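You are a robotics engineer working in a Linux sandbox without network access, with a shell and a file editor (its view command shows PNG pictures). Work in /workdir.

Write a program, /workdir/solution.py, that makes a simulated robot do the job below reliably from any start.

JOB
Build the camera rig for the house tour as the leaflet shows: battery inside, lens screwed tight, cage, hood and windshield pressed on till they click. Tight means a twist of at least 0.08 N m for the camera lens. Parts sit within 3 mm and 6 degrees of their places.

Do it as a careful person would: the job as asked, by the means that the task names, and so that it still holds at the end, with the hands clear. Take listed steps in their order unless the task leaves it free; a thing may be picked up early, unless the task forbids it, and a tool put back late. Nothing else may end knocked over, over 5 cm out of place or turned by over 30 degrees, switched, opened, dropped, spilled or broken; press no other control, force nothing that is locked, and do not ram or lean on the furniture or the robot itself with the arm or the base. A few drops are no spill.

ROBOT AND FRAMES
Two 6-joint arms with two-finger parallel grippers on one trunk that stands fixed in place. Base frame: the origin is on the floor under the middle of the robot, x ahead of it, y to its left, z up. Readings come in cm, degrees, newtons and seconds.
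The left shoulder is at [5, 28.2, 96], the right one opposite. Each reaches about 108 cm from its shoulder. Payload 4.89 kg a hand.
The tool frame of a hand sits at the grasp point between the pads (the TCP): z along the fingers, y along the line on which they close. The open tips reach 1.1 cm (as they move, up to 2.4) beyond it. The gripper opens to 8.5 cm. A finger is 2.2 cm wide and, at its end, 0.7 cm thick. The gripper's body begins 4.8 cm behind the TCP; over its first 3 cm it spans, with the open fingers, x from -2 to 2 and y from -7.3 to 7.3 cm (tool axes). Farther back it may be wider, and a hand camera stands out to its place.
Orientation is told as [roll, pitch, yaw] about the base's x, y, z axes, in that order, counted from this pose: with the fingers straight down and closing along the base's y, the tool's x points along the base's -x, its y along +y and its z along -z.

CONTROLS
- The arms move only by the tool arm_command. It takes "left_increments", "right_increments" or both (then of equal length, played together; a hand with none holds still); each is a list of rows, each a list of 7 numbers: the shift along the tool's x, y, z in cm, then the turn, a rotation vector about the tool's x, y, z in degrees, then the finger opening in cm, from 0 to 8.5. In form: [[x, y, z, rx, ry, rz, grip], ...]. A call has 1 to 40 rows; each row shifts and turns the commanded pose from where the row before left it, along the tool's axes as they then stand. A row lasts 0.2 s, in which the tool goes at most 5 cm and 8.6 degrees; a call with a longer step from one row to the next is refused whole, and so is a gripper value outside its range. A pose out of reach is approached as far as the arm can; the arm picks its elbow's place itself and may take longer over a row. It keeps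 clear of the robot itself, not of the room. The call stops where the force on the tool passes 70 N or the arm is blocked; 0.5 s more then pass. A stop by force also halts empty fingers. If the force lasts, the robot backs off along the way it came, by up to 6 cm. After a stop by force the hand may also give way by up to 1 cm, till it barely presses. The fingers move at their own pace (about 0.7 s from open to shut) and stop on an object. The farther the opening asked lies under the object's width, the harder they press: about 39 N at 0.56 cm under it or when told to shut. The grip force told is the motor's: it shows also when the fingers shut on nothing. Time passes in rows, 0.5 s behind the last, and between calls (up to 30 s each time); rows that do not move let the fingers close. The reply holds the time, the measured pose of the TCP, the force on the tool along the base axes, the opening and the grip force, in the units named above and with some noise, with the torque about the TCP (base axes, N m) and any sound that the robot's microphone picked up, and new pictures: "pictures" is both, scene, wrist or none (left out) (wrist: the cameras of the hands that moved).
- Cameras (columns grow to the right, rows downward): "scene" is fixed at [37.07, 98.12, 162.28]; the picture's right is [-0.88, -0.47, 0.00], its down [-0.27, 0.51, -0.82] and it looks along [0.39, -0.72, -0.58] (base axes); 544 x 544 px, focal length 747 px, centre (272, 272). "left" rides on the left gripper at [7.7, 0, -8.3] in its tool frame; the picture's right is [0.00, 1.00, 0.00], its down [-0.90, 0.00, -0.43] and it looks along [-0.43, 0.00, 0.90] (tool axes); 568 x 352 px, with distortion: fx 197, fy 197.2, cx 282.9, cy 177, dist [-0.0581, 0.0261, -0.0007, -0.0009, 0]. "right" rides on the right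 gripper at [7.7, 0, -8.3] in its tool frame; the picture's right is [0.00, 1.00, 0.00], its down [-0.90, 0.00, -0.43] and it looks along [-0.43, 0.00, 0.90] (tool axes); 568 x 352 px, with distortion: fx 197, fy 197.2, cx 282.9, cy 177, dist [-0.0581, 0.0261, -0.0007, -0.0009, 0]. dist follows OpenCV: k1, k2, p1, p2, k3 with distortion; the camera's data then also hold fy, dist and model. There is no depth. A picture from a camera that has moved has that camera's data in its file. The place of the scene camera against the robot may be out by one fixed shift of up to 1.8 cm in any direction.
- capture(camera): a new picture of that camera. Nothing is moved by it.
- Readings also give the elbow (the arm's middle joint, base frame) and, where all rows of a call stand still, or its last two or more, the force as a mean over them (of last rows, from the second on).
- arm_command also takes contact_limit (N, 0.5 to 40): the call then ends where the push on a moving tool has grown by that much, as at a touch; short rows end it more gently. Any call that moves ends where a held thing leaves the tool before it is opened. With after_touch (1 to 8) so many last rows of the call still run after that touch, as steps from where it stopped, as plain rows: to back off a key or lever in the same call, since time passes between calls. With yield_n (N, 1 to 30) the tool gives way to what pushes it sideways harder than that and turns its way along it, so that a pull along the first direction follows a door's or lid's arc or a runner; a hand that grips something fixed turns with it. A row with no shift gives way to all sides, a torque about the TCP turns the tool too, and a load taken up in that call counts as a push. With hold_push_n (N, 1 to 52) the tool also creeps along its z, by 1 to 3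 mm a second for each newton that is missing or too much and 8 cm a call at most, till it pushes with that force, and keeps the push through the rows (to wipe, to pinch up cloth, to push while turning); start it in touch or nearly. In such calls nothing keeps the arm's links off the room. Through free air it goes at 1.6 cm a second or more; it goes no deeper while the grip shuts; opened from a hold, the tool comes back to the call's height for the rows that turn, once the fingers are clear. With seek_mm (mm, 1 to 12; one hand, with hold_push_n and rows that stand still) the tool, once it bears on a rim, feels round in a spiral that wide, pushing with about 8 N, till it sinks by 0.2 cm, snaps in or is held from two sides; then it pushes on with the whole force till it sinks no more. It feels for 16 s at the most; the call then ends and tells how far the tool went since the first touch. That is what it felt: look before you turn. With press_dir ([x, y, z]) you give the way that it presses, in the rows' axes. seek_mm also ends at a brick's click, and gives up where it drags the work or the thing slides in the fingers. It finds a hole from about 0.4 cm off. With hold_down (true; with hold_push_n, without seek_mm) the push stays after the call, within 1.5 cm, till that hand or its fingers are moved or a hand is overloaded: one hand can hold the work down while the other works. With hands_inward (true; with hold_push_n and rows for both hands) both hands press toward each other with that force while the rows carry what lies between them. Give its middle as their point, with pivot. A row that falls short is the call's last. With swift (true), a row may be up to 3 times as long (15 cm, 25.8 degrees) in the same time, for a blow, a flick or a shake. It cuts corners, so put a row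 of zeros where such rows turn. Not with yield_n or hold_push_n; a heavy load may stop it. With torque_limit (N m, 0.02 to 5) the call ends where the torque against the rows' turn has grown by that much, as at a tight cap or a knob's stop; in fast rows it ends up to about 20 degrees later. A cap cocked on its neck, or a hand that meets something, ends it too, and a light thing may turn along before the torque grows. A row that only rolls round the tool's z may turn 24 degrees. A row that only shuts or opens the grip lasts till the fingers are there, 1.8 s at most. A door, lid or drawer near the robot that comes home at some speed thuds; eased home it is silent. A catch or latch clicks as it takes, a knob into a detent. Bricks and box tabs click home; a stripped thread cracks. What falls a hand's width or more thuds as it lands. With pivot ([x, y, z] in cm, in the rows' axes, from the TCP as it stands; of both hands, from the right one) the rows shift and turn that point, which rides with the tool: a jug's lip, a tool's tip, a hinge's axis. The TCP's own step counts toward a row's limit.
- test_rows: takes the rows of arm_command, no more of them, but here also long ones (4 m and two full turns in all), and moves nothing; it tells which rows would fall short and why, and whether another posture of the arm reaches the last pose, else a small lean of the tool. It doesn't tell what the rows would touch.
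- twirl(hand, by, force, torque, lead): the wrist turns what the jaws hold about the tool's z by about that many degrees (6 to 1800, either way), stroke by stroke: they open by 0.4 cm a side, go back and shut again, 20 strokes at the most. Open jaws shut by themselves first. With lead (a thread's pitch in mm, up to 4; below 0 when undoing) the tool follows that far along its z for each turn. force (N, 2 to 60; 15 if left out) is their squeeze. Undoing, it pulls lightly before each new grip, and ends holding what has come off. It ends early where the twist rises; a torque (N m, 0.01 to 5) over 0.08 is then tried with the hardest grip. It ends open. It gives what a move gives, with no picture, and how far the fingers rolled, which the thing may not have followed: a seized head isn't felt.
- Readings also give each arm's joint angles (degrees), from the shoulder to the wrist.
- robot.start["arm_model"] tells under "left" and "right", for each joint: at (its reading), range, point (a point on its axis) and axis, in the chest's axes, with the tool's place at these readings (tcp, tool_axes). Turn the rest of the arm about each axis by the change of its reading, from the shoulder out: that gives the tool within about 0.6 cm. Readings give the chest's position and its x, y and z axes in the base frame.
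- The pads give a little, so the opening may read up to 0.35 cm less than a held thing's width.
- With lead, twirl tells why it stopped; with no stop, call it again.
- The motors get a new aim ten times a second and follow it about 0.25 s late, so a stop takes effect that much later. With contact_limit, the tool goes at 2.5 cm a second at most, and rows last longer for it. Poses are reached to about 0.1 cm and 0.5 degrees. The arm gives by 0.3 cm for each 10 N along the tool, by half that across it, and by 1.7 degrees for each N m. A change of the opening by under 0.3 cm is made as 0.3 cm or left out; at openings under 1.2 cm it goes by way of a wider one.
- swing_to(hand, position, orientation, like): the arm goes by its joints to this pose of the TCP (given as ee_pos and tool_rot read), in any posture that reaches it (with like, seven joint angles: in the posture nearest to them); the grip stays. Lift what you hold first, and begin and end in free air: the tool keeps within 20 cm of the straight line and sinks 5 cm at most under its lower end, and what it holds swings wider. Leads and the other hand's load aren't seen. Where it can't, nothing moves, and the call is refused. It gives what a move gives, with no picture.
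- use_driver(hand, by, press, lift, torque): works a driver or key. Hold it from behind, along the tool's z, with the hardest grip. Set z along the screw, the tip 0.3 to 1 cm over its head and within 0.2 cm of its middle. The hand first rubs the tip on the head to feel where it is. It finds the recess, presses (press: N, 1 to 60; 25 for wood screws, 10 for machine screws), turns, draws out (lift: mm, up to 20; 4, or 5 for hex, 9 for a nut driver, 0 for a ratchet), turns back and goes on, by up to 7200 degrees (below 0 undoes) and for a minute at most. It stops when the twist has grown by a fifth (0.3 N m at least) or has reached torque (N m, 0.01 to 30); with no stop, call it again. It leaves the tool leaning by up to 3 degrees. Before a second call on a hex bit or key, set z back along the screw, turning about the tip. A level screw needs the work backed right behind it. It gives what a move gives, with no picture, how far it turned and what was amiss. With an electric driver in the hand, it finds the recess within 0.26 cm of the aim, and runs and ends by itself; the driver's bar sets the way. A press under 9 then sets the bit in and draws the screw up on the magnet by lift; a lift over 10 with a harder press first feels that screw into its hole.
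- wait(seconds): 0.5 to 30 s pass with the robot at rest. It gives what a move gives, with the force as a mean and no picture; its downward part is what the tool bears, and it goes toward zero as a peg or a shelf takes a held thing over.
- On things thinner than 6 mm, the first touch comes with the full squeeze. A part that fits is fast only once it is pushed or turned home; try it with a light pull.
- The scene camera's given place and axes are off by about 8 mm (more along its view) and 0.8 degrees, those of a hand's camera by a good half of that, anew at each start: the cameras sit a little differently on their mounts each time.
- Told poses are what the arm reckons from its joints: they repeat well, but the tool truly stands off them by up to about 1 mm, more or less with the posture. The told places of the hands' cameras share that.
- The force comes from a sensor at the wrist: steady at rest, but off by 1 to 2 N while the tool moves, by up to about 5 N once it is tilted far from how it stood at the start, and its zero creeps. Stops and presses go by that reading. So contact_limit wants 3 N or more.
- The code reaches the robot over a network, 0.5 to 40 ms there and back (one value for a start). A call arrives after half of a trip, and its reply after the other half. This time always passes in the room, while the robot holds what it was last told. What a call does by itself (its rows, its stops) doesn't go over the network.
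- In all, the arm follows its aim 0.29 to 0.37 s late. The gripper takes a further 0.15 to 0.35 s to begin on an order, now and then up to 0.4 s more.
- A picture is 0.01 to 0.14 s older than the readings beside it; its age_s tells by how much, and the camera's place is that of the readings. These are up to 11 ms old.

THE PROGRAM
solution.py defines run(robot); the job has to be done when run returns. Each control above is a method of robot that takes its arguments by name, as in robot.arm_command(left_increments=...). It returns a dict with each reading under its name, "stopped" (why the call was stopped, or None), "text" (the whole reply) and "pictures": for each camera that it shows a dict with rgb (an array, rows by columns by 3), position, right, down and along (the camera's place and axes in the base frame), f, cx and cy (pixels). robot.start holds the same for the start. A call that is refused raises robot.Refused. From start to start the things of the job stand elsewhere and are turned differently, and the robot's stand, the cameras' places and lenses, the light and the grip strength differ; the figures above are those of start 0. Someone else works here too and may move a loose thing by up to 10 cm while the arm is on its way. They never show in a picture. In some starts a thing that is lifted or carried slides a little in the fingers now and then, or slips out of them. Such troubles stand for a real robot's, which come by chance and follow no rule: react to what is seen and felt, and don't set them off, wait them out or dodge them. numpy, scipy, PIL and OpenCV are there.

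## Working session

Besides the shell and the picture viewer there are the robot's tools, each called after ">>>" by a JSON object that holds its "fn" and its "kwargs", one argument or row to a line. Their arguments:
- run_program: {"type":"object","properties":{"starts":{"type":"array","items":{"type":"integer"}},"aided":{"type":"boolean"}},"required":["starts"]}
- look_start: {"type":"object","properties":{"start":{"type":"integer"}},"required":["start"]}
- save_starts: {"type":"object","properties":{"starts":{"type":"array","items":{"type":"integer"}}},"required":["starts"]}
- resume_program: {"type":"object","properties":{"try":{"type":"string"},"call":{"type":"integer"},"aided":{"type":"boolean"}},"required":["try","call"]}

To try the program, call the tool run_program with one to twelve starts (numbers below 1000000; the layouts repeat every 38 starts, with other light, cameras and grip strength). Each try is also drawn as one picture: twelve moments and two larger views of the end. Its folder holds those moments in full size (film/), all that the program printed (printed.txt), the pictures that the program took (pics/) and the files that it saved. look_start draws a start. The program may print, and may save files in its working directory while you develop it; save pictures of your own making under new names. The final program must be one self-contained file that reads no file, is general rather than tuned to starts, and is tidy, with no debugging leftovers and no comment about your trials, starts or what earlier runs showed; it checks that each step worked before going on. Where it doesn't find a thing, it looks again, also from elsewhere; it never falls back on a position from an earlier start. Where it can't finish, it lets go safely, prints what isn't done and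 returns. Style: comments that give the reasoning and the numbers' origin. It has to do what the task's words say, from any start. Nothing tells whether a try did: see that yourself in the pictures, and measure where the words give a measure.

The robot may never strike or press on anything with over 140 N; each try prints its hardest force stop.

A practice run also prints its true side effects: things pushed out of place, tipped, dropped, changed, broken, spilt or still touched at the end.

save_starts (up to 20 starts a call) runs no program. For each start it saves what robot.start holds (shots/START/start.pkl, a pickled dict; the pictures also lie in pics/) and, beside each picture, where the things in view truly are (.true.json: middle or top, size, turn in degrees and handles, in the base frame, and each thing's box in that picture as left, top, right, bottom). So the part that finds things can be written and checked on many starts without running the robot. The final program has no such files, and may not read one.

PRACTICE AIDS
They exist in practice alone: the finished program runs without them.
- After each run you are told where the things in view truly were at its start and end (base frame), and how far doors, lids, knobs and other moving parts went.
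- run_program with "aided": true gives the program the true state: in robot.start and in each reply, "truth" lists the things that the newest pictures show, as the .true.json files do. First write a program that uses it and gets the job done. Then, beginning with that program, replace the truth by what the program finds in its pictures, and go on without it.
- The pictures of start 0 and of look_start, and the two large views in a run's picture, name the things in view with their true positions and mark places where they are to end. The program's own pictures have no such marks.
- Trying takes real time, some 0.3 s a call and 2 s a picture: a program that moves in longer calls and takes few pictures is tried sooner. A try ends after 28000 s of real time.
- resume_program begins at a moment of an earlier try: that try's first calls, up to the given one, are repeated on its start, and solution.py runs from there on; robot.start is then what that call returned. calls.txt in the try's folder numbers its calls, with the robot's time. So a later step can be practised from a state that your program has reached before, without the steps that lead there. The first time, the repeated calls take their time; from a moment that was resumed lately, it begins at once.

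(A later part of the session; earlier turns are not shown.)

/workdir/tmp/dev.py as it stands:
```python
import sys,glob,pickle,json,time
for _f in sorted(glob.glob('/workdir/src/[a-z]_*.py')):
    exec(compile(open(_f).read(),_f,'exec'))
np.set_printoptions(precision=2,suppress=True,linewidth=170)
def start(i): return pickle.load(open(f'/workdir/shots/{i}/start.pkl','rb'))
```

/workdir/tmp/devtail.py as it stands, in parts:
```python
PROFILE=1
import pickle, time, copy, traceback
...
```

```bash
cd /workdir && cat src/j_hand.py src/l_plan.py
```

```text
# ----------------------------------------------------------------------------------------------
# One arm with its gripper and camera
# ----------------------------------------------------------------------------------------------

class Trouble(Exception):
    """Something did not go as it should, so the table has to be looked at anew."""


class Hand:
    def __init__(self, robot, side):
        self.robot, self.side = robot, side
        self.kin, self.eye = Kinematics(robot.start, side), Eye(robot.start["pictures"][side])
        self.mirror = np.array([1, 1 if side == "left" else -1, 1])
        self.load = self.grasp = None       # the held part, and the TCP's pose in its frame
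        self.snaps = 0
        self.read(robot.start)
        self.aim, self.opening = self.T, self.width     # what the arm and the jaws were last told

    def read(self, reply):
        """Takes in a reply, and returns why the call was stopped."""
        side = self.side
        axes = Rotation.from_euler("xyz", reply[side + "_tool_rot"], degrees=True).as_matrix()
        self.T = pose(reply[side + "_ee_pos"], axes @ FINGERS_DOWN)
        self.q = np.array(reply[side + "_joint angles"])[JOINTS]
        self.width = min(reply[side + "_width"], 8.5)
        self.force = np.array(reply[side + "_contact_force"])
        self.text = reply["text"]
        self.snaps += any("heard" in line and ("snap" in line or "click" in line)
                          for line in self.text.splitlines())
        if self.load:
            self.load.pose = self.T @ inv(self.grasp)
        return reply["stopped"]

    def take(self, part):
        self.load, self.grasp = part, inv(part.pose) @ self.T
        part.views, part.on = [], False

    def lose(self):
        """Rises from where the part may now lie, and counts its place as unknown."""
        part, self.load = self.load, None
        part.pose = None
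        self.line(shift(z=5) @ self.aim, 1.0, contact_limit=8)
        raise Trouble(f"the {part.name} has slipped out of the {self.side} hand")

    # What the arm can do

    def bulk(self):
        return arm_bulk(self.kin, self.q).grown(0.7) + hand_bulk(self.width).at(self.T)

    def strain(self, q):
        """A cost that grows toward a stretched elbow, a folded wrist or a joint's end."""
        slack = np.min([q[:, 2] - 10, 75 - np.abs(q[:, 4] - 90),
                        np.minimum(q - self.kin.low, self.kin.high - q).min(1) - 4], 0)
        with np.errstate(invalid="ignore"):
            return np.where(slack > 0, np.exp(-slack / 8), np.inf)

    def room(self, poses, hand, obstacles):
        """For each pose of the TCP, which carries the bulk hand: the gap to the obstacles and to
        the arm's own forearm; minus infinity where it is out of reach."""
        q = self.kin.inverse(poses)
        gaps = np.full(len(q), -np.inf)
        able = np.flatnonzero(np.isfinite(self.strain(q)))
        forearm = bar(self.kin.points[2], self.kin.points[3], 4.5)
        for k in np.array_split(able, len(able) // 500 + 1) if len(able) else ():
            whole = arm_bulk(self.kin, q[k]).grown(0.7) + hand.at(poses[k])
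            folded = hand.at(inv(self.kin.links(q[k])[:, 2]) @ poses[k])
            gaps[k] = np.minimum(whole.clearance(obstacles), folded.clearance(forearm))
        return gaps

    def legs(self, stops, cm, degrees):
        """Poses through the stops in steps of at most this size. The TCP goes straight, while the
        hand turns as it would if the joints turned evenly. None if a stop is out of reach."""
        q, poses = self.kin.inverse(stops), []
        if np.isnan(q).any():
            return None
        for A, B, qa, qb in zip(stops, stops[1:], q, q[1:]):
            coarse = self.kin.forward(np.linspace(qa, qb, 21))
            turned = 20 * gap(coarse[:-1], coarse[1:])[1].max()
            count = int(max(gap(A, B)[0] / cm, turned / degrees)) + 1
            leg = self.kin.forward(np.linspace(qa, qb, count + 1))
            leg[:, :3, 3] = np.linspace(A[:3, 3], B[:3, 3], count + 1)
            poses += [*leg[1:-1], B, B]     # a row of rest keeps the corner from being cut
        return np.array(poses)

    def route(self, goal, obstacles):
        """Stops on a way to the goal that keeps 1.5 cm clear, or as much as its ends allow.
        Low ways are tried first, so that a load would not fall far."""
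        hand = hand_bulk(self.width)
        if self.load:
            hand += self.load.bulk.at(inv(self.grasp))
        ends = np.array([self.aim, goal])
        spare = self.room(ends, hand, obstacles)
        random = np.random.default_rng(0)
        for attempt in range(300 if spare[1] > 0 else 0):
            top = ends[:, 2, 3].max() + 4 * (attempt - 1)
            offsets = np.outer(top - ends[:, 2, 3], Z)
            if attempt > 6:
                offsets = random.normal((-3, 0, 7), 3 + attempt / 25, (2, 3))
            stops = np.array([self.aim, *pose(offsets) @ ends, goal]) if attempt else ends
            poses = self.legs(stops, 1.0, 3.0)
            if poses is not None:
                need = np.minimum((spare - 0.1 + 0.2 * gap(poses[:, None], ends)[0]).min(1), 1.5)
                if (self.room(poses, hand, obstacles) >= np.maximum(need, -3)).all():
                    return stops
        raise Trouble(f"the {self.side} arm finds no free way")

    # Moves

    def rows(self, aims, **options):
        """One call that leads the arm's aim through these poses; returns why it stopped, or None.

        Rows count from the last aim, which the arm misses by up to 0.5 mm and 0.25 degrees about
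        each axis. Counting them from the measured pose would add that error a second time."""
        chain = np.concatenate([[self.aim], aims])
        steps = inv(chain[:-1]) @ chain[1:]
        rows = np.c_[steps[:, :3, 3], turn_vector(steps), np.full(len(steps), self.opening)]
        increments = {self.side + "_increments": rows.tolist()}
        stopped = self.read(self.robot.arm_command(**increments, **options))
        touch = re.search(r"row (\d+).*row's line", stopped or "")
        self.aim = chain[int(touch[1])] if touch else chain[-1]
        if touch or "hold_push_n" in options:
            way = unit((self.aim - chain[int(touch[1]) - 1])[:3, 3]) if touch else self.aim[:3, 2]
            self.aim = pose(way * (way @ (self.T - self.aim)[:3, 3])) @ self.aim
        distance, angle = gap(self.aim, self.T)
        if (stopped and not touch) or distance > 1.5 or angle > 4:
            self.aim = self.T
        if self.load and "left the tool" in (stopped or ""):
            self.lose()
        return stopped

    def follow(self, poses, **options):
        """Moves through the poses, a row for each; returns why it stopped, or None."""
        for first in range(0, len(poses), 40):
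            distance, angle = gap(self.aim, poses[first])
            if distance > 4.9 or angle > 8.4:
                return "the arm has fallen behind"
            stopped = self.rows(poses[first:first + 40], **options)
            if stopped:
                return stopped
        return None

    def line(self, goal, step=2.0, **options):
        distance, angle = gap(self.aim, goal)
        count = int(max(distance / step, angle / 6)) + 1
        return self.follow(blend(self.aim, squared(goal), np.arange(1, count + 1) / count), **options)

    def settle(self, goal):
        """Goes straight to a near goal, and makes up for an aim that is not where it was thought."""
        for _ in range(3):
            if self.line(goal):
                raise Trouble(f"the {self.side} arm was stopped")
            distance, angle = gap(self.T, goal)
            if distance < 0.15 and angle < 0.9:
                break
            self.aim = self.T

    def travel(self, goal, obstacles):
        if self.follow(self.legs(self.route(goal, obstacles), 3.5, 7.0)):
            raise Trouble(f"the {self.side} arm was stopped on its way")
        distance, angle = gap(self.T, goal)
        if distance > 0.15 or angle > 0.9:
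            self.settle(goal)

    def jaws(self, opening):
        if opening != self.opening:
            self.opening = opening
            self.rows(self.aim[None])

    def twirl(self, **options):
        self.read(self.robot.twirl(hand=self.side, **options))
        self.aim, self.opening = self.T, self.width

    def picture(self):
        return self.robot.capture(camera=self.side)["pictures"][self.side]


# ----------------------------------------------------------------------------------------------
# Planning: where the rig is built, and by which grasps and resting places a part gets onto it
# ----------------------------------------------------------------------------------------------

# While lens and hood go on, the other hand holds the camera from above, across its sides. Its own
# camera then stands out in front and sees the mount.
HOLD = frame((0, 1.6, 1.6), -Y, Z)
REGRASP = 2.0       # the cost of setting a part down on the way, on the scale of the grasps' costs
CATCH = 90          # degrees that the lens is turned in one grip, for its thread to catch


def twirlable(grasps):
    """The lens is turned about the hand's axis, and the fingertips must pass the tray's wall."""
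    x, y, z = np.moveaxis(grasps[..., :3, 3], -1, 0)
    return ((angle_between(grasps[..., :3, 2], -Z) < 4) & (np.hypot(x, y) < 0.2)
            & (z - fingertip(3.3) > 0.55))


class Planner(Bench):
    def rig_place(self):
        """Between the boards, facing the robot and near the table's edge, since the wrist of the
        level hand that screws the lens on hangs low; not over the parts that are picked up later."""
        edge = self.table.middle[0] + self.table.shape.low[0]
        xs, ys, yaws = np.meshgrid(edge + np.arange(9, 24), np.arange(-14, 17.0), np.arange(-105, -59, 15))
        poses = pose(np.stack([xs, ys, 0 * xs + TABLE_TOP], -1)) @ turn(Z, yaws)
        poses = np.concatenate([poses.reshape(-1, 4, 4), [self.tripod.pose]])
        x, y, _ = poses[:, :3, 3].T
        yaw = angle_about(Z, X, poses[:, :3, 0])
        later = sum((part.bulk.at(part.pose) for part in self.parts[5:] if part.pose is not None), NOTHING)
        feet = self.tripod.bulk.at(poses).clearance(self.clutter(self.table, self.tripod))
        shade = crate(19, (-6, 2), (0, 22)).at(poses).clearance(later, 8)
        screwing = poses @ self.cage.seat @ self.camera.seat @ self.lens.seat @ shift(z=3) @ turn(X, 180)
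        rolling = drum(10.5, (-14.5, -8.5))     # the hand's camera, as the hand rolls
        level = [hand.room(screwing, rolling, self.clutter(*self.parts[:5])) for hand in self.hands]
        cost = (((x - 77) / 8) ** 2 + (y / 12) ** 2 + (wrap(yaw + 85) / 20) ** 2
                + (8 - shade) ** 2 / 25 + 2 * (2 - feet) ** 2 + (2 - np.maximum(level, -1)).sum(0))
        cost[:-1] += 0.5 + 100 * (feet[:-1] < 0.3)      # a move has to be worth it
        return poses[cost.argmin()]

    def rests(self, part, spots=4):
        """Poses in which the part could be set down: at the roomiest spots near it, in every way."""
        xs, ys, zs = np.meshgrid(np.arange(62, 90, 1.5), np.arange(-50, 51, 1.5), (TABLE_TOP, BOARD_TOP))
        places = np.stack([xs, ys, zs], -1).reshape(-1, 3)
        radius = part.shape.radius + 0.3
        borne = np.zeros(len(places), bool)
        for thing, margin in ((self.table, radius + 3), *((board, radius) for board in self.boards)):
            local = apply(inv(thing.pose), places)
            borne |= ((np.abs(local[:, :2]) < thing.shape.high[:2] - margin).all(1)
                      & (np.abs(local[:, 2] - 0.8 * (thing in self.boards)) < 0.4))
        places = places[borne]
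        places = places[drum(radius, (0.3, 12)).at(pose(places)).clearance(self.clutter(part)) > 0.1]
        merit = crate(0, 0, (2, 20)).at(pose(places)).clearance(
            self.clutter(part, self.table, *self.boards), 13)
        merit -= 0.12 * np.linalg.norm(places - part.middle, axis=1)
        stances = part.stances
        if part.name == "filter":       # too thin to stand
            stances = stances[np.abs(stances[:, 2, 1]) > 0.9]
        if part is self.camera:         # not on its button, nor on its mount
            stances = stances[(stances[:, 2, 1] > -0.5) & (stances[:, 2, 2] > -0.5)]
        stances = stances[::2]
        stances = pose(-apply(stances, part.shape.middle[None])[:, 0] * [1, 1, 0]) @ stances
        stances[:, 2, 3] -= lowest(part.shape, stances)
        poses = []
        while len(poses) < spots * len(stances) and merit.max(initial=-np.inf) > -np.inf:
            best = places[merit.argmax()]
            poses += list(pose(best) @ stances)
            merit[np.linalg.norm(places - best, axis=1) < 10] = -np.inf
        return poses

    def access(self, hand, part, grip, T, wanted, seated):
        """For each wanted grasp: the cost of gripping or letting go while the part is at T (infinite
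        where it cannot be done), and which of the part's equal poses there is best for it."""
        places = T @ part.symmetries
        poses = places[:, None] @ grip.poses
        obstacles = self.clutter(part)
        lift = (part.rim + HOVER) * (T[:3, :3] @ part.way) if seated else HOVER * Z
        lean = angle_between(poses[..., :3, 2], -Z) / 90
        cost = np.where(wanted & (lean < 1.07), 0.8 * lean ** 2, np.inf)
        if seated and part in (self.lens, self.hood):
            obstacles += hand_bulk(7).at(self.camera.pose @ HOLD @ shift(z=-2))
            askew = angle_between(grip.poses[:, :3, 2], -Z)
            cost += np.abs(poses[..., 2, 0]) + askew / 20       # the two cameras see crosswise
            if part is self.lens:
                cost[:, ~twirlable(grip.poses)] = np.inf
                cost += hand.strain(hand.kin.inverse(poses @ turn(Z, CATCH))).reshape(cost.shape)
        cost += hand.strain(hand.kin.inverse(poses)).reshape(cost.shape)
        for moved, more in ((poses, NOTHING), (poses @ shift(z=-BACK / 2), NOTHING),
                            (poses @ shift(z=-BACK), part.bulk.at(T)),
                            (pose(lift / 2) @ poses, NOTHING), (pose(lift) @ poses, NOTHING)):
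            open_ = np.isfinite(cost)
            gaps = hand.room(moved[open_], grip.bulk, obstacles + more)
            cost[open_] += np.where(gaps > 0.1, 0.12 / np.maximum(gaps, 0.1) - 0.06, np.inf)
        return cost.min(0), places[cost.argmin(0)]

    def rest_for(self, hand):
        """Where the held part is best set down just as it is held."""
        grip, rests = Grip(hand.width, hand.grasp[None], np.zeros(1)), self.rests(hand.load)
        found = [self.access(hand, hand.load, grip, T, True, False) for T in rests]
        cost, places = min(found, key=lambda result: result[0][0], default=([np.inf], None))
        if np.isinf(cost[0]):
            raise Trouble(f"there is no place to set the {hand.load.name} down")
        return places[0]

    def plan(self, part, goal):
        """The first leg of the cheapest way to bring the part to the goal: the hand, its Grip, the
        TCP's pose for picking up, the pose to take the part to, and whether that is the goal."""
        options = [(hand, grip) for hand in self.hands for grip in part.grips]
        options += [(hand, Grip(hand.width, hand.grasp[None], np.zeros(1)))
                    for hand in self.hands if hand.load is part]
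        grasps = [(hand, grip, G) for hand, grip in options for G in grip.poses]
        holds = np.concatenate([grip.costs for _, grip in options])
        every, held = np.isfinite(holds), part in self.loads

        def access(T, wanted, seated=False):
            masks = np.split(wanted, np.cumsum([len(grip.poses) for _, grip in options]))
            results = [self.access(hand, part, grip, T, mask, seated)
                       for (hand, grip), mask in zip(options, masks)]
            return [np.concatenate(column) for column in zip(*results)]

        if held:
            here, starts = np.r_[holds[:-1] + np.inf, 0], [part.pose] * len(holds)
        else:
            here, starts = access(part.pose, every, part.lodged)
        there, ends = access(goal, every, part is not self.tripod)
        to_go, final = there, every
        if (here + holds + there).min() > (20 if held else 6):
            # Bellman-Ford over the resting places, for ways with up to three new grasps.
            rests = self.rests(part)
            found = [access(T, every) for T in rests]
            at_rest = np.array([cost for cost, _ in found] + [holds + np.inf])
            wobble = [0.3 * (apply(T, part.shape.middle)[2] - TABLE_TOP) for T in rests] + [0]
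            for _ in range(3):
                via = at_rest + ((at_rest + holds + to_go).min(1) + REGRASP + wobble)[:, None]
                to_go = np.minimum(there, via.min(0))
            final = there <= to_go
            ends = [end if last else found[r][1][g]
                    for g, (end, last, r) in enumerate(zip(ends, final, via.argmin(0)))]
        total = here + holds + to_go
        best = total.argmin()
        if np.isinf(total[best]):
            raise Trouble(f"no grasp brings the {part.name} to its place")
        hand, grip, G = grasps[best]
        return hand, grip, starts[best] @ G, ends[best], final[best]
```

```bash
cd /workdir && cat src/k_bench.py
```

```text
# ----------------------------------------------------------------------------------------------
# The bench: what is known about the table, and how it is kept up to date by looking
# ----------------------------------------------------------------------------------------------

# The left hand's survey (the right one's is mirrored): the camera's place, the spot that it
# looks at, and the way of the picture's long side. Every spot in reach is seen from three sides.
SURVEY = [((58, 44, 102), (80, 38, 75), Y), ((58, 12, 102), (80, 20, 75), Y),
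          ((70, 20, 104), (79, 0, 75), X), ((80, 6, 102), (83, 24, 75), X),
          ((76, 28, 102), (92, 28, 75), Y), ((88, 32, 104), (83, 30, 75), X),
          ((80, 58, 102), (82, 38, 75), X)]
PARKED = (52, 52, 104)
BACK = 7.0          # how far the open hand comes in and leaves straight along its fingers
HOVER = 3.0         # how far over the table, or short of a rim, a carried part stops for a look
# Before anything is seen: the table with parts of up to 11 cm, and where the leaflet may stand.
UNSEEN = crate((58, 150), 200, (0, 85)) + crate((96, 150), 200, (0, 33)).at(
    shift(96, 0, TABLE_TOP) @ turn(Y, 29) @ shift(-96, 0, 0))
# The ways in which a part may slide between the pads: along the tool's x and z, and about its y.
SLIDES = np.array([(x, 0, z, 0, a, 0) for x in np.linspace(-2, 2, 33)
                   for z in np.linspace(-2, 2, 33) for a in range(-27, 28, 3)])


def aims(place, target, rolls=np.arange(0, 360, 15)):
    """Poses of the TCP that put the camera at a place, with the target clear above the fingers."""
    facing = frame(place, np.subtract(target, place), Y)[..., None, :, :]
    return facing @ turn(Z, rolls) @ turn(X, -12) @ inv(CAMERA_MOUNT)


def label_vote(battery, views):
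    """Above 0 if the battery's pale print lies 3.4 to 4.8 cm up its broad faces, as it does when
    the battery is the right way round."""
    x, z = np.meshgrid(np.linspace(-0.7, 0.7, 8), np.linspace(0.8, 5.4, 24))
    printed = np.where((z > 3.3) & (z < 4.9), 1.0, 0) - ((z > 2.5) & (z < 3.3) | (z > 4.9))
    pattern = (printed - printed[::-1])[:, 0]
    pattern -= np.polyval(np.polyfit(z[:, 0], pattern, 1), z[:, 0])     # blind to shading
    vote = 0
    for view, side in itertools.product(views, (1, -1)):
        points = apply(battery.pose, np.dstack([x, 0 * x + side * 0.9, z]))
        eye, pixels = view.pose[:3, 3], view.project(points).astype(np.float32)
        facing = side * unit(eye - battery.middle) @ battery.pose[:3, 1]
        hidden = np.isfinite(view.robot_bulk.cast(eye, unit(points - eye).reshape(-1, 3)))
        if facing > 0.3 and view.eye.inside(pixels).all() and not hidden.any():
            red = cv2.remap(view.image, pixels, None, cv2.INTER_LINEAR)[..., 0]
            vote += facing * np.log(red + 0.05).mean(1) @ pattern
    return vote


class Bench:
    def __init__(self, robot):
        self.hands = [Hand(robot, "left"), Hand(robot, "right")]
        squarely = range(-45, 46, 15)
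        self.table, self.leaflet = Thing("table", yaws=[0]), Thing("leaflet", yaws=squarely)
        self.boards = [Thing("left board", yaws=squarely), Thing("right board", yaws=squarely)]
        self.parts = make_parts()
        self.tripod, self.battery, self.cage, self.camera, self.lens, self.hood = self.parts[:6]
        self.surveys = 0

    @property
    def scene(self):
        things = [self.table, self.leaflet, *self.boards, *self.parts]
        return [thing for thing in things if thing.pose is not None]

    @property
    def rig(self):
        return [self.tripod] + [part for part in self.parts[1:] if part.on]

    @property
    def loads(self):
        return [hand.load for hand in self.hands]

    def other(self, hand):
        return self.hands[hand is self.hands[0]]

    def clutter(self, *without):
        """The bulk of all but the arms. Loose parts are the least certain, and the easiest upset."""
        total = UNSEEN if self.table.pose is None else NOTHING
        for thing in self.scene:
            if thing not in without:
                known = thing in (self.table, *self.boards, *self.rig)
                total += thing.bulk.grown(0 if known else 0.3).at(thing.pose)
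        return total

    def travel(self, hand, goal):
        hand.travel(goal, self.clutter(hand.load) + self.other(hand).bulk())

    def park(self, hand):
        """Out of the other arm's way. A load is kept low and over the table."""
        goal = pose(PARKED * hand.mirror, FINGERS_DOWN)
        if hand.load:
            places = np.array([(x, y, z) for z in (88, 94, 100) for y in (50, 40) for x in (72, 64)])
            goals = pose(places * hand.mirror, np.array([hand.T[:3, :3], FINGERS_DOWN])[:, None])
            goals = goals.reshape(-1, 4, 4)
            bulk = hand_bulk(hand.width) + hand.load.bulk.at(inv(hand.grasp))
            goal = goals[hand.room(goals, bulk, self.clutter(hand.load)).argmax()]
        if gap(hand.T, goal)[0] > 1:
            self.travel(hand, goal)

    # Looking

    def look(self, hand):
        pads = hand.T @ turn(Z, [0, 180]) @ shift(0, hand.width / 2, fingertip(hand.width))
        bulk = sum(((finger_bulk(h.width) + palm_bulk(h.width)).at(h.T) for h in self.hands), NOTHING)
        other = self.other(hand)
        return View(hand.picture(), hand.eye, bulk + arm_bulk(other.kin, other.q), pads)

    def look_round(self, hand, stations):
        """A view from each station, or from higher up where there is no room for the hand."""
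        views = []
        self.park(self.other(hand))
        hand.jaws(8.5)
        for place, target, wide in stations:
            poses = aims(place + np.outer([0, 4, 8, 12], Z), target).reshape(-1, 4, 4)
            obstacles = self.clutter() + self.other(hand).bulk()
            cost = (np.abs(hand.kin.inverse(poses) - hand.q).max(1) / 300
                    - np.abs(poses[:, :3, 1] @ wide) + np.repeat([0, 0.4, 0.8, 1.2], 24))
            free = np.flatnonzero(hand.room(poses, hand_bulk(8.5), obstacles) > 1)
            if len(free):
                self.travel(hand, poses[free[cost[free].argmin()]])
                views.append(self.look(hand))
        return views

    def survey(self):
        """Views of the whole table from the empty hands, from other places each time."""
        offset = np.random.default_rng(self.surveys).normal(0, 3 * (self.surveys > 0), (7, 3))
        self.surveys += 1
        views = []
        for hand in self.hands:
            if not hand.load:
                views += self.look_round(hand, [
                    (place * hand.mirror + aside * [1, 1, 0], target * hand.mirror, wide)
                    for (place, target, wide), aside in zip(SURVEY, offset)])
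        return views

    def ground(self, thing):
        """The cells of the FIELD on which the thing may be found."""
        points = np.dstack([FIELD, np.full(FIELD.shape[:2], TABLE_TOP)])
        where = (np.abs(FIELD - self.table.middle[:2]) < self.table.shape.high[:2] - 1).all(-1)
        if thing in self.boards:
            where &= (FIELD[..., 1] > self.table.middle[1]) == (thing is self.boards[0])
        if thing is not self.leaflet:       # neither under the leaflet nor behind it
            x, y, _ = np.moveaxis(apply(inv(self.leaflet.pose), points), -1, 0)
            where &= (x < 0) | (np.abs(y) > 22)
        return where

    def find(self, thing, views):
        """Searches the views. A find has edges where the model has them: a share of 0.7 or more
        is usual, while shadows and print that are taken for a part stay under 0.5."""
        where, finds = self.ground(thing), []
        for _ in range(3):
            gain, support = search(thing, views, self.scene, where)
            finds.append((support * (gain > 0.5), thing.pose))
            if finds[-1][0] > 0.6:
                break
            where = where & (np.linalg.norm(FIELD - thing.middle[:2], axis=-1) > 7)
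        support, thing.pose = max(finds, key=lambda find: find[0])
        thing.views = [view for view in views if view.eye.inside(view.project(thing.middle))]
        if thing is self.battery and label_vote(thing, thing.views) < 0:
            thing.pose = thing.pose @ shift(z=6.2) @ turn(Y, 180)
        return support

    def first_survey(self):
        """Finds the large things, fits the cameras' true seats to them, then finds the parts."""
        views = self.survey()
        for hand in self.hands:
            get_used_to(hand.eye, [view for view in views if view.eye is hand.eye])
        find_table(self.table, views)
        for thing in (self.leaflet, *self.boards, self.tripod):
            self.find(thing, views)
        support = fit(views, [standing([thing]) for thing in self.scene], self.scene,
                      (5, 4, 3, 2, 1.5, 1, 1, 0.8, 0.8), calibrate=True)
        if min(support.values()) < 0.5:
            for thing in self.scene:
                thing.pose = None
            raise Trouble("the table, its boards and the tripod are not seen clearly")
        self.find_parts(self.parts[1:], views)

    def find_parts(self, parts, views):
        """Large ones first, since each find helps to explain the pictures for the next."""
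        for part in parts:
            part.pose = None
        for part in sorted(parts, key=lambda part: -part.shape.faces[2].mean()):
            if self.find(part, views) < 0.5:
                part.pose = None

    def evidence(self, thing, views):
        """The mean gain of the thing's colours in the views, and how many views' worth is seen."""
        backdrops = [Backdrop(view, [t for t in self.scene if t is not thing]) for view in views]
        _, gain, seen = weigh(thing.shape, thing.pose[None], backdrops, 200)
        return gain[0], seen[0]

    def check_for_moves(self, view):
        """A loose part in plain view must be where it was."""
        for part in self.parts:
            if part.pose is not None and not part.on and part not in self.loads:
                if np.linalg.norm(part.middle - view.pose[:3, 3]) < 35:
                    gain, seen = self.evidence(part, [view])
                    if gain < 0 and seen > 0.7:
                        raise Trouble(f"the {part.name} is no longer where it was")

    def confirm(self, part, view):
        """Refines a lying part's pose with a close view, which has the last word on its place."""
        self.check_for_moves(view)
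        part.views.append(view)
        if len(part.views) > 1:
            fit(part.views, [loose(part) if part.ups else standing([part])], self.scene)
        sliding = Freedom([part], pose(part.middle), [1, 1, 0.002, 0.02, 0.02, 5])
        if fit([view], [sliding], self.scene, (5, 4, 3, 2, 1.5, 1, 0.8), 0.001)[part] < 0.4:
            raise Trouble(f"the {part.name} is not as it was")

    def take_stock(self):
        """A new survey, after which every thing is either seen where it is or counted as lost."""
        if self.table.pose is None:
            return self.first_survey()
        views = self.survey()

        def stays(thing, freedom):
            return (fit(views, [freedom], self.scene)[thing] > 0.5
                    and self.evidence(thing, views)[0] > 0.3)

        for thing in (self.leaflet, *self.boards):
            if not stays(thing, standing([thing])):
                self.find(thing, views)
        if self.tripod not in self.loads and not stays(self.tripod, standing(self.rig)):
            self.find_rig(views)
        if self.tripod.on:
            self.inspect()
        lying = [part for part in self.parts[1:] if not part.on and part not in self.loads]
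        for part in lying:
            part.views = [view for view in views + part.views[-1:] * part.lodged
                          if part.pose is not None and view.eye.inside(view.project(part.middle))]
        self.find_parts([part for part in lying if part.pose is None
                         or not (part.lodged or stays(part, loose(part)))], views)

    def inspect(self):
        """Looks at the rig from four sides and checks each seat, that of a missing part too."""
        centre = apply(self.tripod.pose, 14 * Z)
        views = [view for hand in self.hands if not hand.load for view in self.look_round(hand, [
            (centre + offset * hand.mirror, centre, Y) for offset in ((-15, 13, 11), (3, 19, 13))])]
        self.follow_rig(views)
        for part in self.parts[1:]:
            if part not in self.loads and (part.on or part.pose is None or part.lodged):
                self.check_seat(part, views)

    def find_rig(self, views):
        """The tripod's legs look alike, so what it carries helps to tell how it is turned."""
        carried = {part: inv(self.tripod.pose) @ part.pose for part in self.rig}
        for part in carried:
            part.pose = None
        self.find(self.tripod, views)
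        finds = []
        for T in self.tripod.pose @ turn(Z, [0, 120, 240]):
            for part, offset in carried.items():
                part.pose = T @ offset
            support = fit(views, [standing(self.rig)], self.scene)
            finds.append((np.mean(list(support.values())), support[self.tripod], self.tripod.pose))
        _, support, T = max(finds, key=lambda find: find[0])
        for part, offset in carried.items():
            part.pose = T @ offset
        self.tripod.views = views
        if support < 0.5:
            raise Trouble("the tripod is not seen standing")

    def follow_rig(self, views):
        """The light rig slides at a touch. Fits it as a whole, each clicked or free part on its seat."""
        for part in self.rig[1:]:
            if part.fast:
                part.pose = part.home
        fit(views, [standing(self.rig)], self.scene, (6, 5, 4, 3, 2, 1.5))

    def check_seat(self, part, views):
        """Looks for the part on its seat and along its way there. It is on if it sits within the
        job's 3 mm and 6 degrees, or is yet to be pressed home. A hidden part stays as it was."""
        if part.host.pose is None or not part.host.on:
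            part.on = part.fast = False
            return
        before, part.pose = part.pose, part.host.pose @ part.seat
        part.pose = part.pose if before is None else part.like(part.pose, before)
        if self.evidence(part, views)[1] < 0.15:
            part.pose = before
            return
        tried = part.pose @ pose(np.outer(np.arange(0, part.rim + 0.5, 0.1), part.way))
        scores = weigh_edges(part, tried, views, self.scene)
        part.pose = tried[scores.argmax() if scores.max() > 1.2 * scores[0] else 0]
        rest = [other for other in self.rig if other is not part]
        support = fit(views, [standing(rest), loose(part, 0.3, 3)], self.scene)[part]
        seen = support > 0.4 and self.evidence(part, views)[0] > 0
        allowed = part.rim if part.push and part.host is not self.lens and not part.fast else 0
        nearest = part.home @ pose(np.clip(part.height, 0, allowed) * part.way)
        distance, angle = gap(*np.array([part.pose, nearest]) @ pose(part.shape.middle))
        part.on = seen and distance < 0.3 and angle < 6
        part.fast = part.on and (part.fast or not (part.push or part is self.lens))
        part.pose, part.views = nearest if part.on else part.pose if seen else None, views

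    def measure_load(self, hand, views, freedoms=()):
        """Fits the held part together with the other freedoms. The pads keep it in their plane,
        but within that it may have slid by more than a fit from its old pose would find."""
        part, before = hand.load, hand.load.pose
        play = 0.1 if len(views) > 1 else 0.002     # one view cannot tell depth
        pivot = pose(part.middle, hand.T[:3, :3])

        def fitted(start, others=(), sigmas=(2, 1.7, 1.4, 1.2, 1, 0.8)):
            part.pose = start
            between = Freedom([part], pivot, [0.5, play, 0.5, 10 * play, 10, 10 * play])
            return fit(views, [between, *others], self.scene, sigmas)

        support = fitted(before, freedoms, (3, 2.5, 2, 1.7, 1.4, 1.2, 1, 0.8, 0.8))
        results, part.pose = [(support[part] + 0.04, support[part], part.pose)], before
        tried = pivot @ small_move(SLIDES) @ inv(pivot) @ before
        scores = weigh_edges(part, tried, views, self.scene)
        scores[scores < 0.8 * scores.max()] = -np.inf
        corners = apply(tried, part.shape.hull[::len(part.shape.hull) // 8])
        for _ in range(4):      # the best guesses that are 2.5 mm or more from all that are done
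            done = apply(results[-1][2], part.shape.hull[::len(part.shape.hull) // 8])
            scores[np.abs(corners - done).max((1, 2)) < 0.25] = -np.inf
            if scores.max() > -np.inf:
                k = scores.argmax()
                scores[np.abs(corners - corners[k]).max((1, 2)) < 0.25] = -np.inf
                again = fitted(tried[k])[part]
                results.append((again, again, part.pose))
        _, support[part], part.pose = max(results, key=lambda result: result[0])
        hand.grasp = inv(part.pose) @ hand.T
        return support

    def rig_freedoms(self, host):
        """The rig slides easily, and the host may sit a little loosely on it."""
        play = Freedom([host], pose(host.middle), [0.1, 0.1, 0.1, 0.1, 0.1, 2])
        return [standing(self.rig), play]

    def viewpoint(self, hand, part, target):
        """A pose from which the free hand sees the held part meet its seat: near, unhidden, from a
        little above, and across the line of sight of the hand that holds it."""
        worker = self.other(hand)
        at_rim = target @ pose(part.rim * part.way)
        spot = apply(at_rim, part.shape.middle - part.way * np.ptp(part.shape.hull @ part.way) / 2)
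        path = target @ pose(np.outer([0, part.rim + HOVER], part.way)) @ worker.grasp
        path = np.concatenate([path, path[:1] @ shift(z=-BACK)])
        sweep = hand_bulk(worker.width + 1.4).at(path) + arm_bulk(worker.kin, worker.kin.inverse(path))
        sweep = sum((Bulk(poses, sweep.halves, sweep.radii) for poses in sweep.poses), NOTHING)
        ways = DIRECTIONS[(DIRECTIONS[:, 2] > 0.15) & (DIRECTIONS[:, 2] < 0.8)]
        places = np.vstack([spot + distance * ways for distance in (14, 19)])
        points = apply(at_rim, part.shape.points[::len(part.shape.points) // 40])
        hiders = [thing for thing in self.rig if thing is not part.host]
        own_line = unit(spot - (at_rim @ worker.grasp @ CAMERA_MOUNT)[:3, 3])
        merit = []
        for place in places:
            depth, _ = first_hit(place, unit(points - place),
                                 hand_bulk(worker.width).at(at_rim @ worker.grasp), hiders)
            shown = np.mean(depth > np.linalg.norm(points - place, axis=1))
            across = np.linalg.norm(np.cross(unit(spot - place), own_line))
            backed = min(0.5 - unit(spot - place)[2], 1)        # by the table rather than the wall
            merit.append(shown * across * backed * np.linalg.norm(spot - place) ** -0.5)
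        poses = aims(places, spot, np.arange(0, 360, 30))
        merit = np.array(merit)[:, None] * (1 - 0.15 * np.abs(poses[..., 2, 1]))
        poses, merit = poses.reshape(-1, 4, 4), merit.ravel()
        merit /= 1 + hand.strain(hand.kin.inverse(poses))
        merit[hand.room(poses, hand_bulk(hand.width), self.clutter() + sweep) < 1.9] = 0
        if merit.max() == 0:
            raise Trouble(f"there is no place from which to watch the {part.name}")
        return poses[merit.argmax()]
```

```bash
cd /workdir && cat tmp/lg.py; cat tmp/rp.py; python tmp/lg.py '031_start20' 0 9999 'SEATED|!!|plan'
```

```text
import sys,glob,re
# lg.py run_glob [from] [to] [regex]
for d in sorted(glob.glob('/workdir/runs/'+sys.argv[1])):
    a=int(sys.argv[2]) if len(sys.argv)>2 else 0; b=int(sys.argv[3]) if len(sys.argv)>3 else 99999; pat=sys.argv[4] if len(sys.argv)>4 else ''
    print('==',d[14:])
    for l in open(d+'/log.txt'):
        m=re.match(r'(\d+) ',l)
        if not m or not a<=int(m[1])<=b or not re.search(pat,l): continue
        l=re.sub(r'\s+',' ',l); l=l.replace('[ ','[').replace(' ]',']').replace('arm_command ','').replace("'contact_limit': ",'cl').replace('-0. ','0 ').replace('0. ','0 ').replace('-0.','-.').replace(' 0.',' .').replace('[0.','[.').replace('stopped in row','row').replace("'",'').replace('"','')
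        l=re.sub(r' \((left|right) hand','',l)
        print(l[:200])
exec(open('/workdir/tmp/dev.py').read())
from PIL import Image
def loadall(f):
    out=[]; f=open(f,'rb')
    while True:
        try: out.append(pickle.load(f))
        except EOFError: return out
def v6(D): return np.r_[D[:3,3],turn_vector(D)]
class Run:
    def __init__(s,pat):
        s.dir=sorted(glob.glob('/workdir/runs/'+pat))[-1]
        s.rec=loadall(s.dir+'/rec.pkl'); s.start=s.rec[0]; s.Refused=KeyError
        try: s.states=loadall(s.dir+'/states.pkl')
        except FileNotFoundError: s.states=[]
        s.job=Job(s); s.pic=dict(zip([i for i,r in enumerate(s.rec) if i and r[0]=='capture'],sorted(glob.glob(s.dir+'/pics/*.png'))[3:]))
    def restore(s,n,tag=None):
        st=[x for x in s.states if x[0]<=n and (tag is None or x[1]==tag)][-1][2]; s.set(st); return s.job
    def set(s,st):
        J=s.job; named={t.name:t for t in [J.table,J.leaflet,*J.boards,*J.parts]}
        for k,t in named.items():
            t.pose,t.on,t.fast=st.get(k,(None,0,0))
        for h in J.hands:
            v=st[h.side]; h.eye.error,h.eye.gain,l,h.grasp,h.opening=v[:5]; h.load=named[l] if l else None
            if len(v)>5: h.T,h.q,h.width=v[5:]
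    def readings(s,n):
        k=n
        while k>0 and 'left_ee_pos' not in s.rec[k][2]: k-=1
        for h in s.job.hands:
            l=h.load; h.load=None; h.read(s.rec[k][2]); h.load=l
    def capture(s,camera):
        p=dict(s.rec[s.n][2]['pictures'][camera]); p['rgb']=np.array(Image.open(s.pic[s.n]).convert('RGB'))
        return {'pictures':{camera:p}}
    def view(s,n):
        s.n=n; side=s.rec[n][1]['camera']; s.readings(n)
        return s.job.look(s.job.hands[side=='right'])
def overlay(view,things,scene,zoom=2,centre=None,size=None,col=((0,255,0),(255,0,255),(0,255,255),(255,255,0))):
    im=cv2.resize(view.rgb,None,fx=zoom,fy=zoom,interpolation=cv2.INTER_CUBIC)
    for i,t in enumerate(things):
        e=Edges(view,t.shape,t.pose,view.robot_bulk,[x for x in scene if x is not t])
        for p in (view.project(apply(t.pose,e.points))+.5)*zoom-.5: cv2.circle(im,(int(round(p[0])),int(round(p[1]))),0 if zoom<3 else 1,col[i%4],-1)
    if centre is not None:
        c=(view.project(centre)*zoom).astype(int); im=np.pad(im,((size,size),(size,size),(0,0))); c=np.clip(c,0,np.array(im.shape[1::-1])-2*size)+size
        im=im[c[1]-size//2:c[1]+size//2,c[0]-size//2:c[0]+size//2]
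    return im
def save(ims,n=None,f='/workdir/tmp/a.png'):
    n=n or len(ims); ims=list(ims)+[0*ims[0]]*(-len(ims)%n)
    Image.fromarray(np.vstack([np.hstack(ims[i:i+n]) for i in range(0,len(ims),n)])).save(f)
def caps(R,a,b): return [n for n in R.pic if a<=n<=b]
def shot(R,n,names,zoom=3,size=380,fitit=None):
    J=R.restore(n); v=R.view(n); P={p.name:p for p in J.parts}
    for h in J.hands:
        if h.load: h.load.pose=h.T@inv(h.grasp)
    ts=[P[k] for k in names]
    return overlay(v,ts,J.scene,zoom,ts[0].middle,size)
== 031_start20
30 plan tripod right w3.0 lean 0 final 133s 
40 plan tripod right held final 149s 
47 plan battery left w1.8 lean 0 final 159s 
61 !! Looking again, since the battery has slipped out of the left hand. 
107 UNSEATED battery [.19 -.12 4.53 -3.14 -3.88 -.48] .25 g-2.7 
107 plan battery left w1.8 lean 0 final 227s 
116 plan battery left held final 238s 
132 SEATED battery [.01 -.07 .02 -.37 -.02 .14] .89 g1.0 
132 plan cage left w4.0 lean 0 final 265s 
141 plan cage left held final 276s 
155 SEATED cage [0 -.01 .04 .25 .05 -.] .91 g1.5 
155 plan camera left w5.6 lean 30 final 301s 
164 plan camera left held final 313s 
177 SEATED camera [.05 .04 -.03 .41 -.26 .09] .78 g1.4 
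177 plan lens right w3.3 lean 0 final 337s 
187 plan lens right held final 350s 
213 SEATED lens [0 .06 .09 .32 .14 -.] .79 g0.4 
213 plan hood right w4.1 lean 16 final 460s 
222 plan hood right held final 471s 
244 UNSEATED hood [-.17 .08 .38 2.4 2.65 -.] .54 g0.4 
244 !! Looking again, since the hood does not sit as it should. 
289 SEATED battery 
289 SEATED cage [0 -.01 -.03 -.04 -.06 -.01] .83 g1.0 
289 SEATED camera [0 .05 -.07 .27 -.11 .09] .86 g1.0 
289 SEATED lens [-.01 .04 .04 .58 .15 -.] .77 g1.0 
289 SEATED hood [0 .02 0 .33 -.02 .] .67 g1.2 
297 !! Looking again, since the hood does not click. 
342 SEATED battery 
342 SEATED cage [0 -.01 -.03 -.08 .01 .01] .82 g1.0 
342 SEATED camera [-.01 .05 -.08 .5 .14 .02] .86 g1.0 
342 SEATED lens [-.01 .01 .04 -.29 -.04 -.] .81 g1.0 
342 SEATED hood [0 .02 .01 .3 .03 -.] .69 g1.1 
350 !! Looking again, since the hood does not click. 
399 SEATED battery 
399 SEATED cage [0 0 -.03 .01 -.01 -.02] .82 g1.1 
399 SEATED camera [0 .05 -.06 .37 .04 .07] .85 g1.0 
399 SEATED lens [-.02 .03 .03 -.06 -.02 -.] .85 g1.0 
399 SEATED hood [0 .01 0 .35 -.04 .] .67 g1.1 
408 !! Giving up, since the hood does not click. 
411 !! Not done: hood, light, filter, microphone, windshield 
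411 !! calls 411 781s cpu 170s 
```

```bash
cd /workdir && python -c "
import pstats
p=pstats.Stats('runs/031_start10/prof.out'); p.sort_stats('cumulative').print_stats(45)" | cut -c1-130 | sed 's#/[^ ]*/##' | tail -50
```

```text
   List reduced from 694 to 45 due to restriction <45>

   ncalls  tottime  percall  cumtime  percall filename:lineno(function)
        1    0.000    0.000  145.154  145.154 solution.py:2193(run)
   184/26    0.004    0.000  127.099    4.888 solution.py:2244(g)
       21    0.000    0.000   81.995    3.905 solution.py:2162(advance)
      188    0.005    0.000   58.073    0.309 solution.py:2251(fit)
      188    0.695    0.004   58.065    0.309 solution.py:923(fit)
        9    0.009    0.001   47.101    5.233 solution.py:2040(mount)
        1    0.000    0.000   45.034   45.034 solution.py:1654(take_stock)
        1    0.000    0.000   45.033   45.033 solution.py:1605(first_survey)
       13    0.013    0.001   38.186    2.937 solution.py:1589(find)
       13    0.005    0.000   38.113    2.932 solution.py:1136(search)
  1045598   33.609    0.000   33.609    0.000 {method 'reduce' of 'numpy.ufunc' objects}
    66154   12.139    0.000   31.109    0.000 solution.py:193(cast)
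     4987    0.452    0.000   30.187    0.006 solution.py:865(__init__)
       19    0.000    0.000   28.731    1.512 solution.py:2031(measure)
       20    0.003    0.000   27.408    1.370 solution.py:1909(plan)
       18    0.000    0.000   26.218    1.457 solution.py:2264(_seated)
       18    0.004    0.000   26.211    1.456 solution.py:1714(check_seat)
  279/208    0.003    0.000   25.315    0.122 functools
       20    0.118    0.006   22.310    1.115 solution.py:1738(measure_load)
      470    0.469    0.001   22.153    0.047 solution.py:794(__init__)
        1    0.000    0.000   21.995   21.995 solution.py:1621(find_parts)
    12401    3.932    0.000   20.556    0.002 solution.py:882(measure)
       17    0.001    0.000   19.937    1.173 solution.py:2267(spy)
     5673    0.596    0.000   19.081    0.003 solution.py:852(first_hit)
     2294    6.678    0.003   18.975    0.008 solution.py:312(clearance)
       10    0.002    0.000   18.704    1.870 solution.py:1224(grips)
       17    1.171    0.069   18.702    1.100 solution.py:1171(find_grasps)
     5320    0.765    0.000   18.170    0.003 solution.py:777(draw)
        1    0.000    0.000   17.931   17.931 solution.py:1678(inspect)
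      282    6.256    0.022   16.108    0.057 solution.py:983(weigh)
        9    0.009    0.001   15.998    1.778 solution.py:2081(insert)
       13    0.061    0.005   15.214    1.170 solution.py:1007(climb)
   232498    2.602    0.000   13.935    0.000 sit
       13    0.001    0.000   12.770    0.982 solution.py:1122(settle_on)
       37    0.675    0.018   12.425    0.336 solution.py:1024(weigh_edges)
       76    0.001    0.000   12.344    0.162 solution.py:1745(fitted)
     5985    5.997    0.001   12.063    0.002 solution.py:341(cast)
       30    0.001    0.000   11.022    0.367 solution.py:1707(follow_rig)
      761    0.114    0.000   10.997    0.014 solution.py:1326(room)
   280846    0.246    0.000   10.651    0.000 {method 'max' of 'numpy.ndarray' objects}
   280860    0.190    0.000   10.406    0.000 sit
     4024    2.258    0.001   10.348    0.003 solution.py:808(cells)
     5080    0.568    0.000    9.748    0.002 solution.py:243(outline)
   277877    0.229    0.000    9.681    0.000 {method 'min' of 'numpy.ndarray' objects}
   277891    0.178    0.000    9.453    0.000 sit
```

```bash
cd /workdir && sed -i 's/^PROFILE=1/PROFILE=0/' tmp/devtail.py; python tmp/lg.py '031_start20' 213 300; python tmp/lg.py '031_start20' 47 62; echo; python tmp/lg.py '031_start10' 150 200
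```

```text
== 031_start20
213 SEATED lens [0 .06 .09 .32 .14 -.] .79 g0.4 
213 plan hood right w4.1 lean 16 final 460s 
217 confirm [.11 .02 .01 1.37 -.52 .13] .74 
221 closed hood 3.87 
222 plan hood right held final 471s 
226 load [.08 -.08 .01 -2.13 -.55 .] .72 host [-.02 .03 .04 .03 .04 -.] .78 rel [.08 -.11 3.58 -2.43 -.56 .] 
230 closed camera 5.59 
233 load [-.06 -.04 .03 -.7 .08 .] .68 host [-.02 .04 .03 .03 -.02 .] .77 rel [-.01 -.07 1.12 -1.17 0 .] 
235 > r {cl7} [1.3, -1.8, -2.1] [row 12] 
235 at [.03 -.07 .04 -.28 -.1 .] 
236 > r {clnp.float64(13.0)} [.9, -1.5, -2.3] [row 14] 
236 at [-.05 .02 -.16 -.38 -.1 -.] 
237 > r {clnp.float64(16.900000000000002)} [.5, -2.0, -2.2] [row 20] 
237 at [-.07 -.03 -.57 -.38 -.1 -.] 
238 > r {clnp.float64(21.45)} [-20.1, -1.3, .0] [heard: snap] 
238 at [-.19 .04 -1.27 -.27 .1 -.] 
244 UNSEATED hood [-.17 .08 .38 2.4 2.65 -.] .54 g0.4 
244 !! Looking again, since the hood does not sit as it should. 
289 SEATED battery 
289 SEATED cage [0 -.01 -.03 -.04 -.06 -.01] .83 g1.0 
289 SEATED camera [0 .05 -.07 .27 -.11 .09] .86 g1.0 
289 SEATED lens [-.01 .04 .04 .58 .15 -.] .77 g1.0 
289 SEATED hood [0 .02 0 .33 -.02 .] .67 g1.2 
297 !! Looking again, since the hood does not click. 
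== 031_start20
47 plan battery left w1.8 lean 0 final 159s 
55 confirm [.05 -.02 .01 .33 .05 -1.54] .94 
59 closed battery 1.79 
60 > l {cl15} [-.3, .0, -.5] [row 5): the held thing left the tool; the commanded pose is now the measured one] 
61 !! Looking again, since the battery has slipped out of the left hand. 

== 031_start10
150 closed camera 5.61 
153 load [.04 .04 -.03 .05 -.29 .] .78 host [-.03 .05 0 -.06 .57 -.02] .88 rel [.15 .07 .97 .05 -.41 .] 
155 > r {cl7} [-.1, -.3, .0] [row 9] 
155 at [.02 .02 .26 .15 .3 -.] 
157 > r {cl4} [.7, -.4, .0] [row 6] 
157 at [-.15 .07 .28 1.29 .18 -.] 
159 > twirl r {hand: right, by: 360, force: 20, torque: .15, lead: 1} [.0, .4, .4] [fingers rolled: 360.0, strokes: 4] 
160 > twirl r {hand: right, by: 360, force: 20, torque: .15, lead: 1} [-.3, .5, .2] [fingers rolled: 360.0, strokes: 4] 
161 > twirl r {hand: right, by: 360, force: 20, torque: .15, lead: 1} [.2, .5, .3] [fingers rolled: 259.0, strokes: 4, stopped: the twist at the wrist rose to the torque asked for] 
167 SEATED lens [.02 .03 .1 .58 .26 -.] .80 g0.2 
167 plan hood right w4.1 lean 1 final 373s 
173 confirm [.11 0 .05 .4 -.54 7.3] .84 
177 closed hood 4.0 
178 plan hood right held final 384s 
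184 load [.04 .11 -.05 -.59 -.79 -.01] .73 host [.01 .04 .03 .18 .12 .02] .80 rel [.03 .08 3.55 -.75 -1.01 .] 
188 closed camera 5.61 
191 load [-.03 -.04 .04 -.06 .38 .01] .70 host [.03 .05 .03 .22 .18 -.03] .74 rel [-.11 -.07 1.16 -.25 .06 .] 
193 > r {cl7} [-1.2, 1.2, .5] [row 11] 
193 at [.03 0 .08 -.17 .12 -.] 
194 > r {clnp.float64(13.0)} [-1.5, .4, .4] [row 15] 
194 at [-.06 -.05 -.2 -.11 .05 -.] 
195 > r {clnp.float64(16.900000000000002)} [-.3, 1.8, -.8] [heard: snap, row 20] 
195 at [-.11 0 -.67 -.24 .2 -.] 
```

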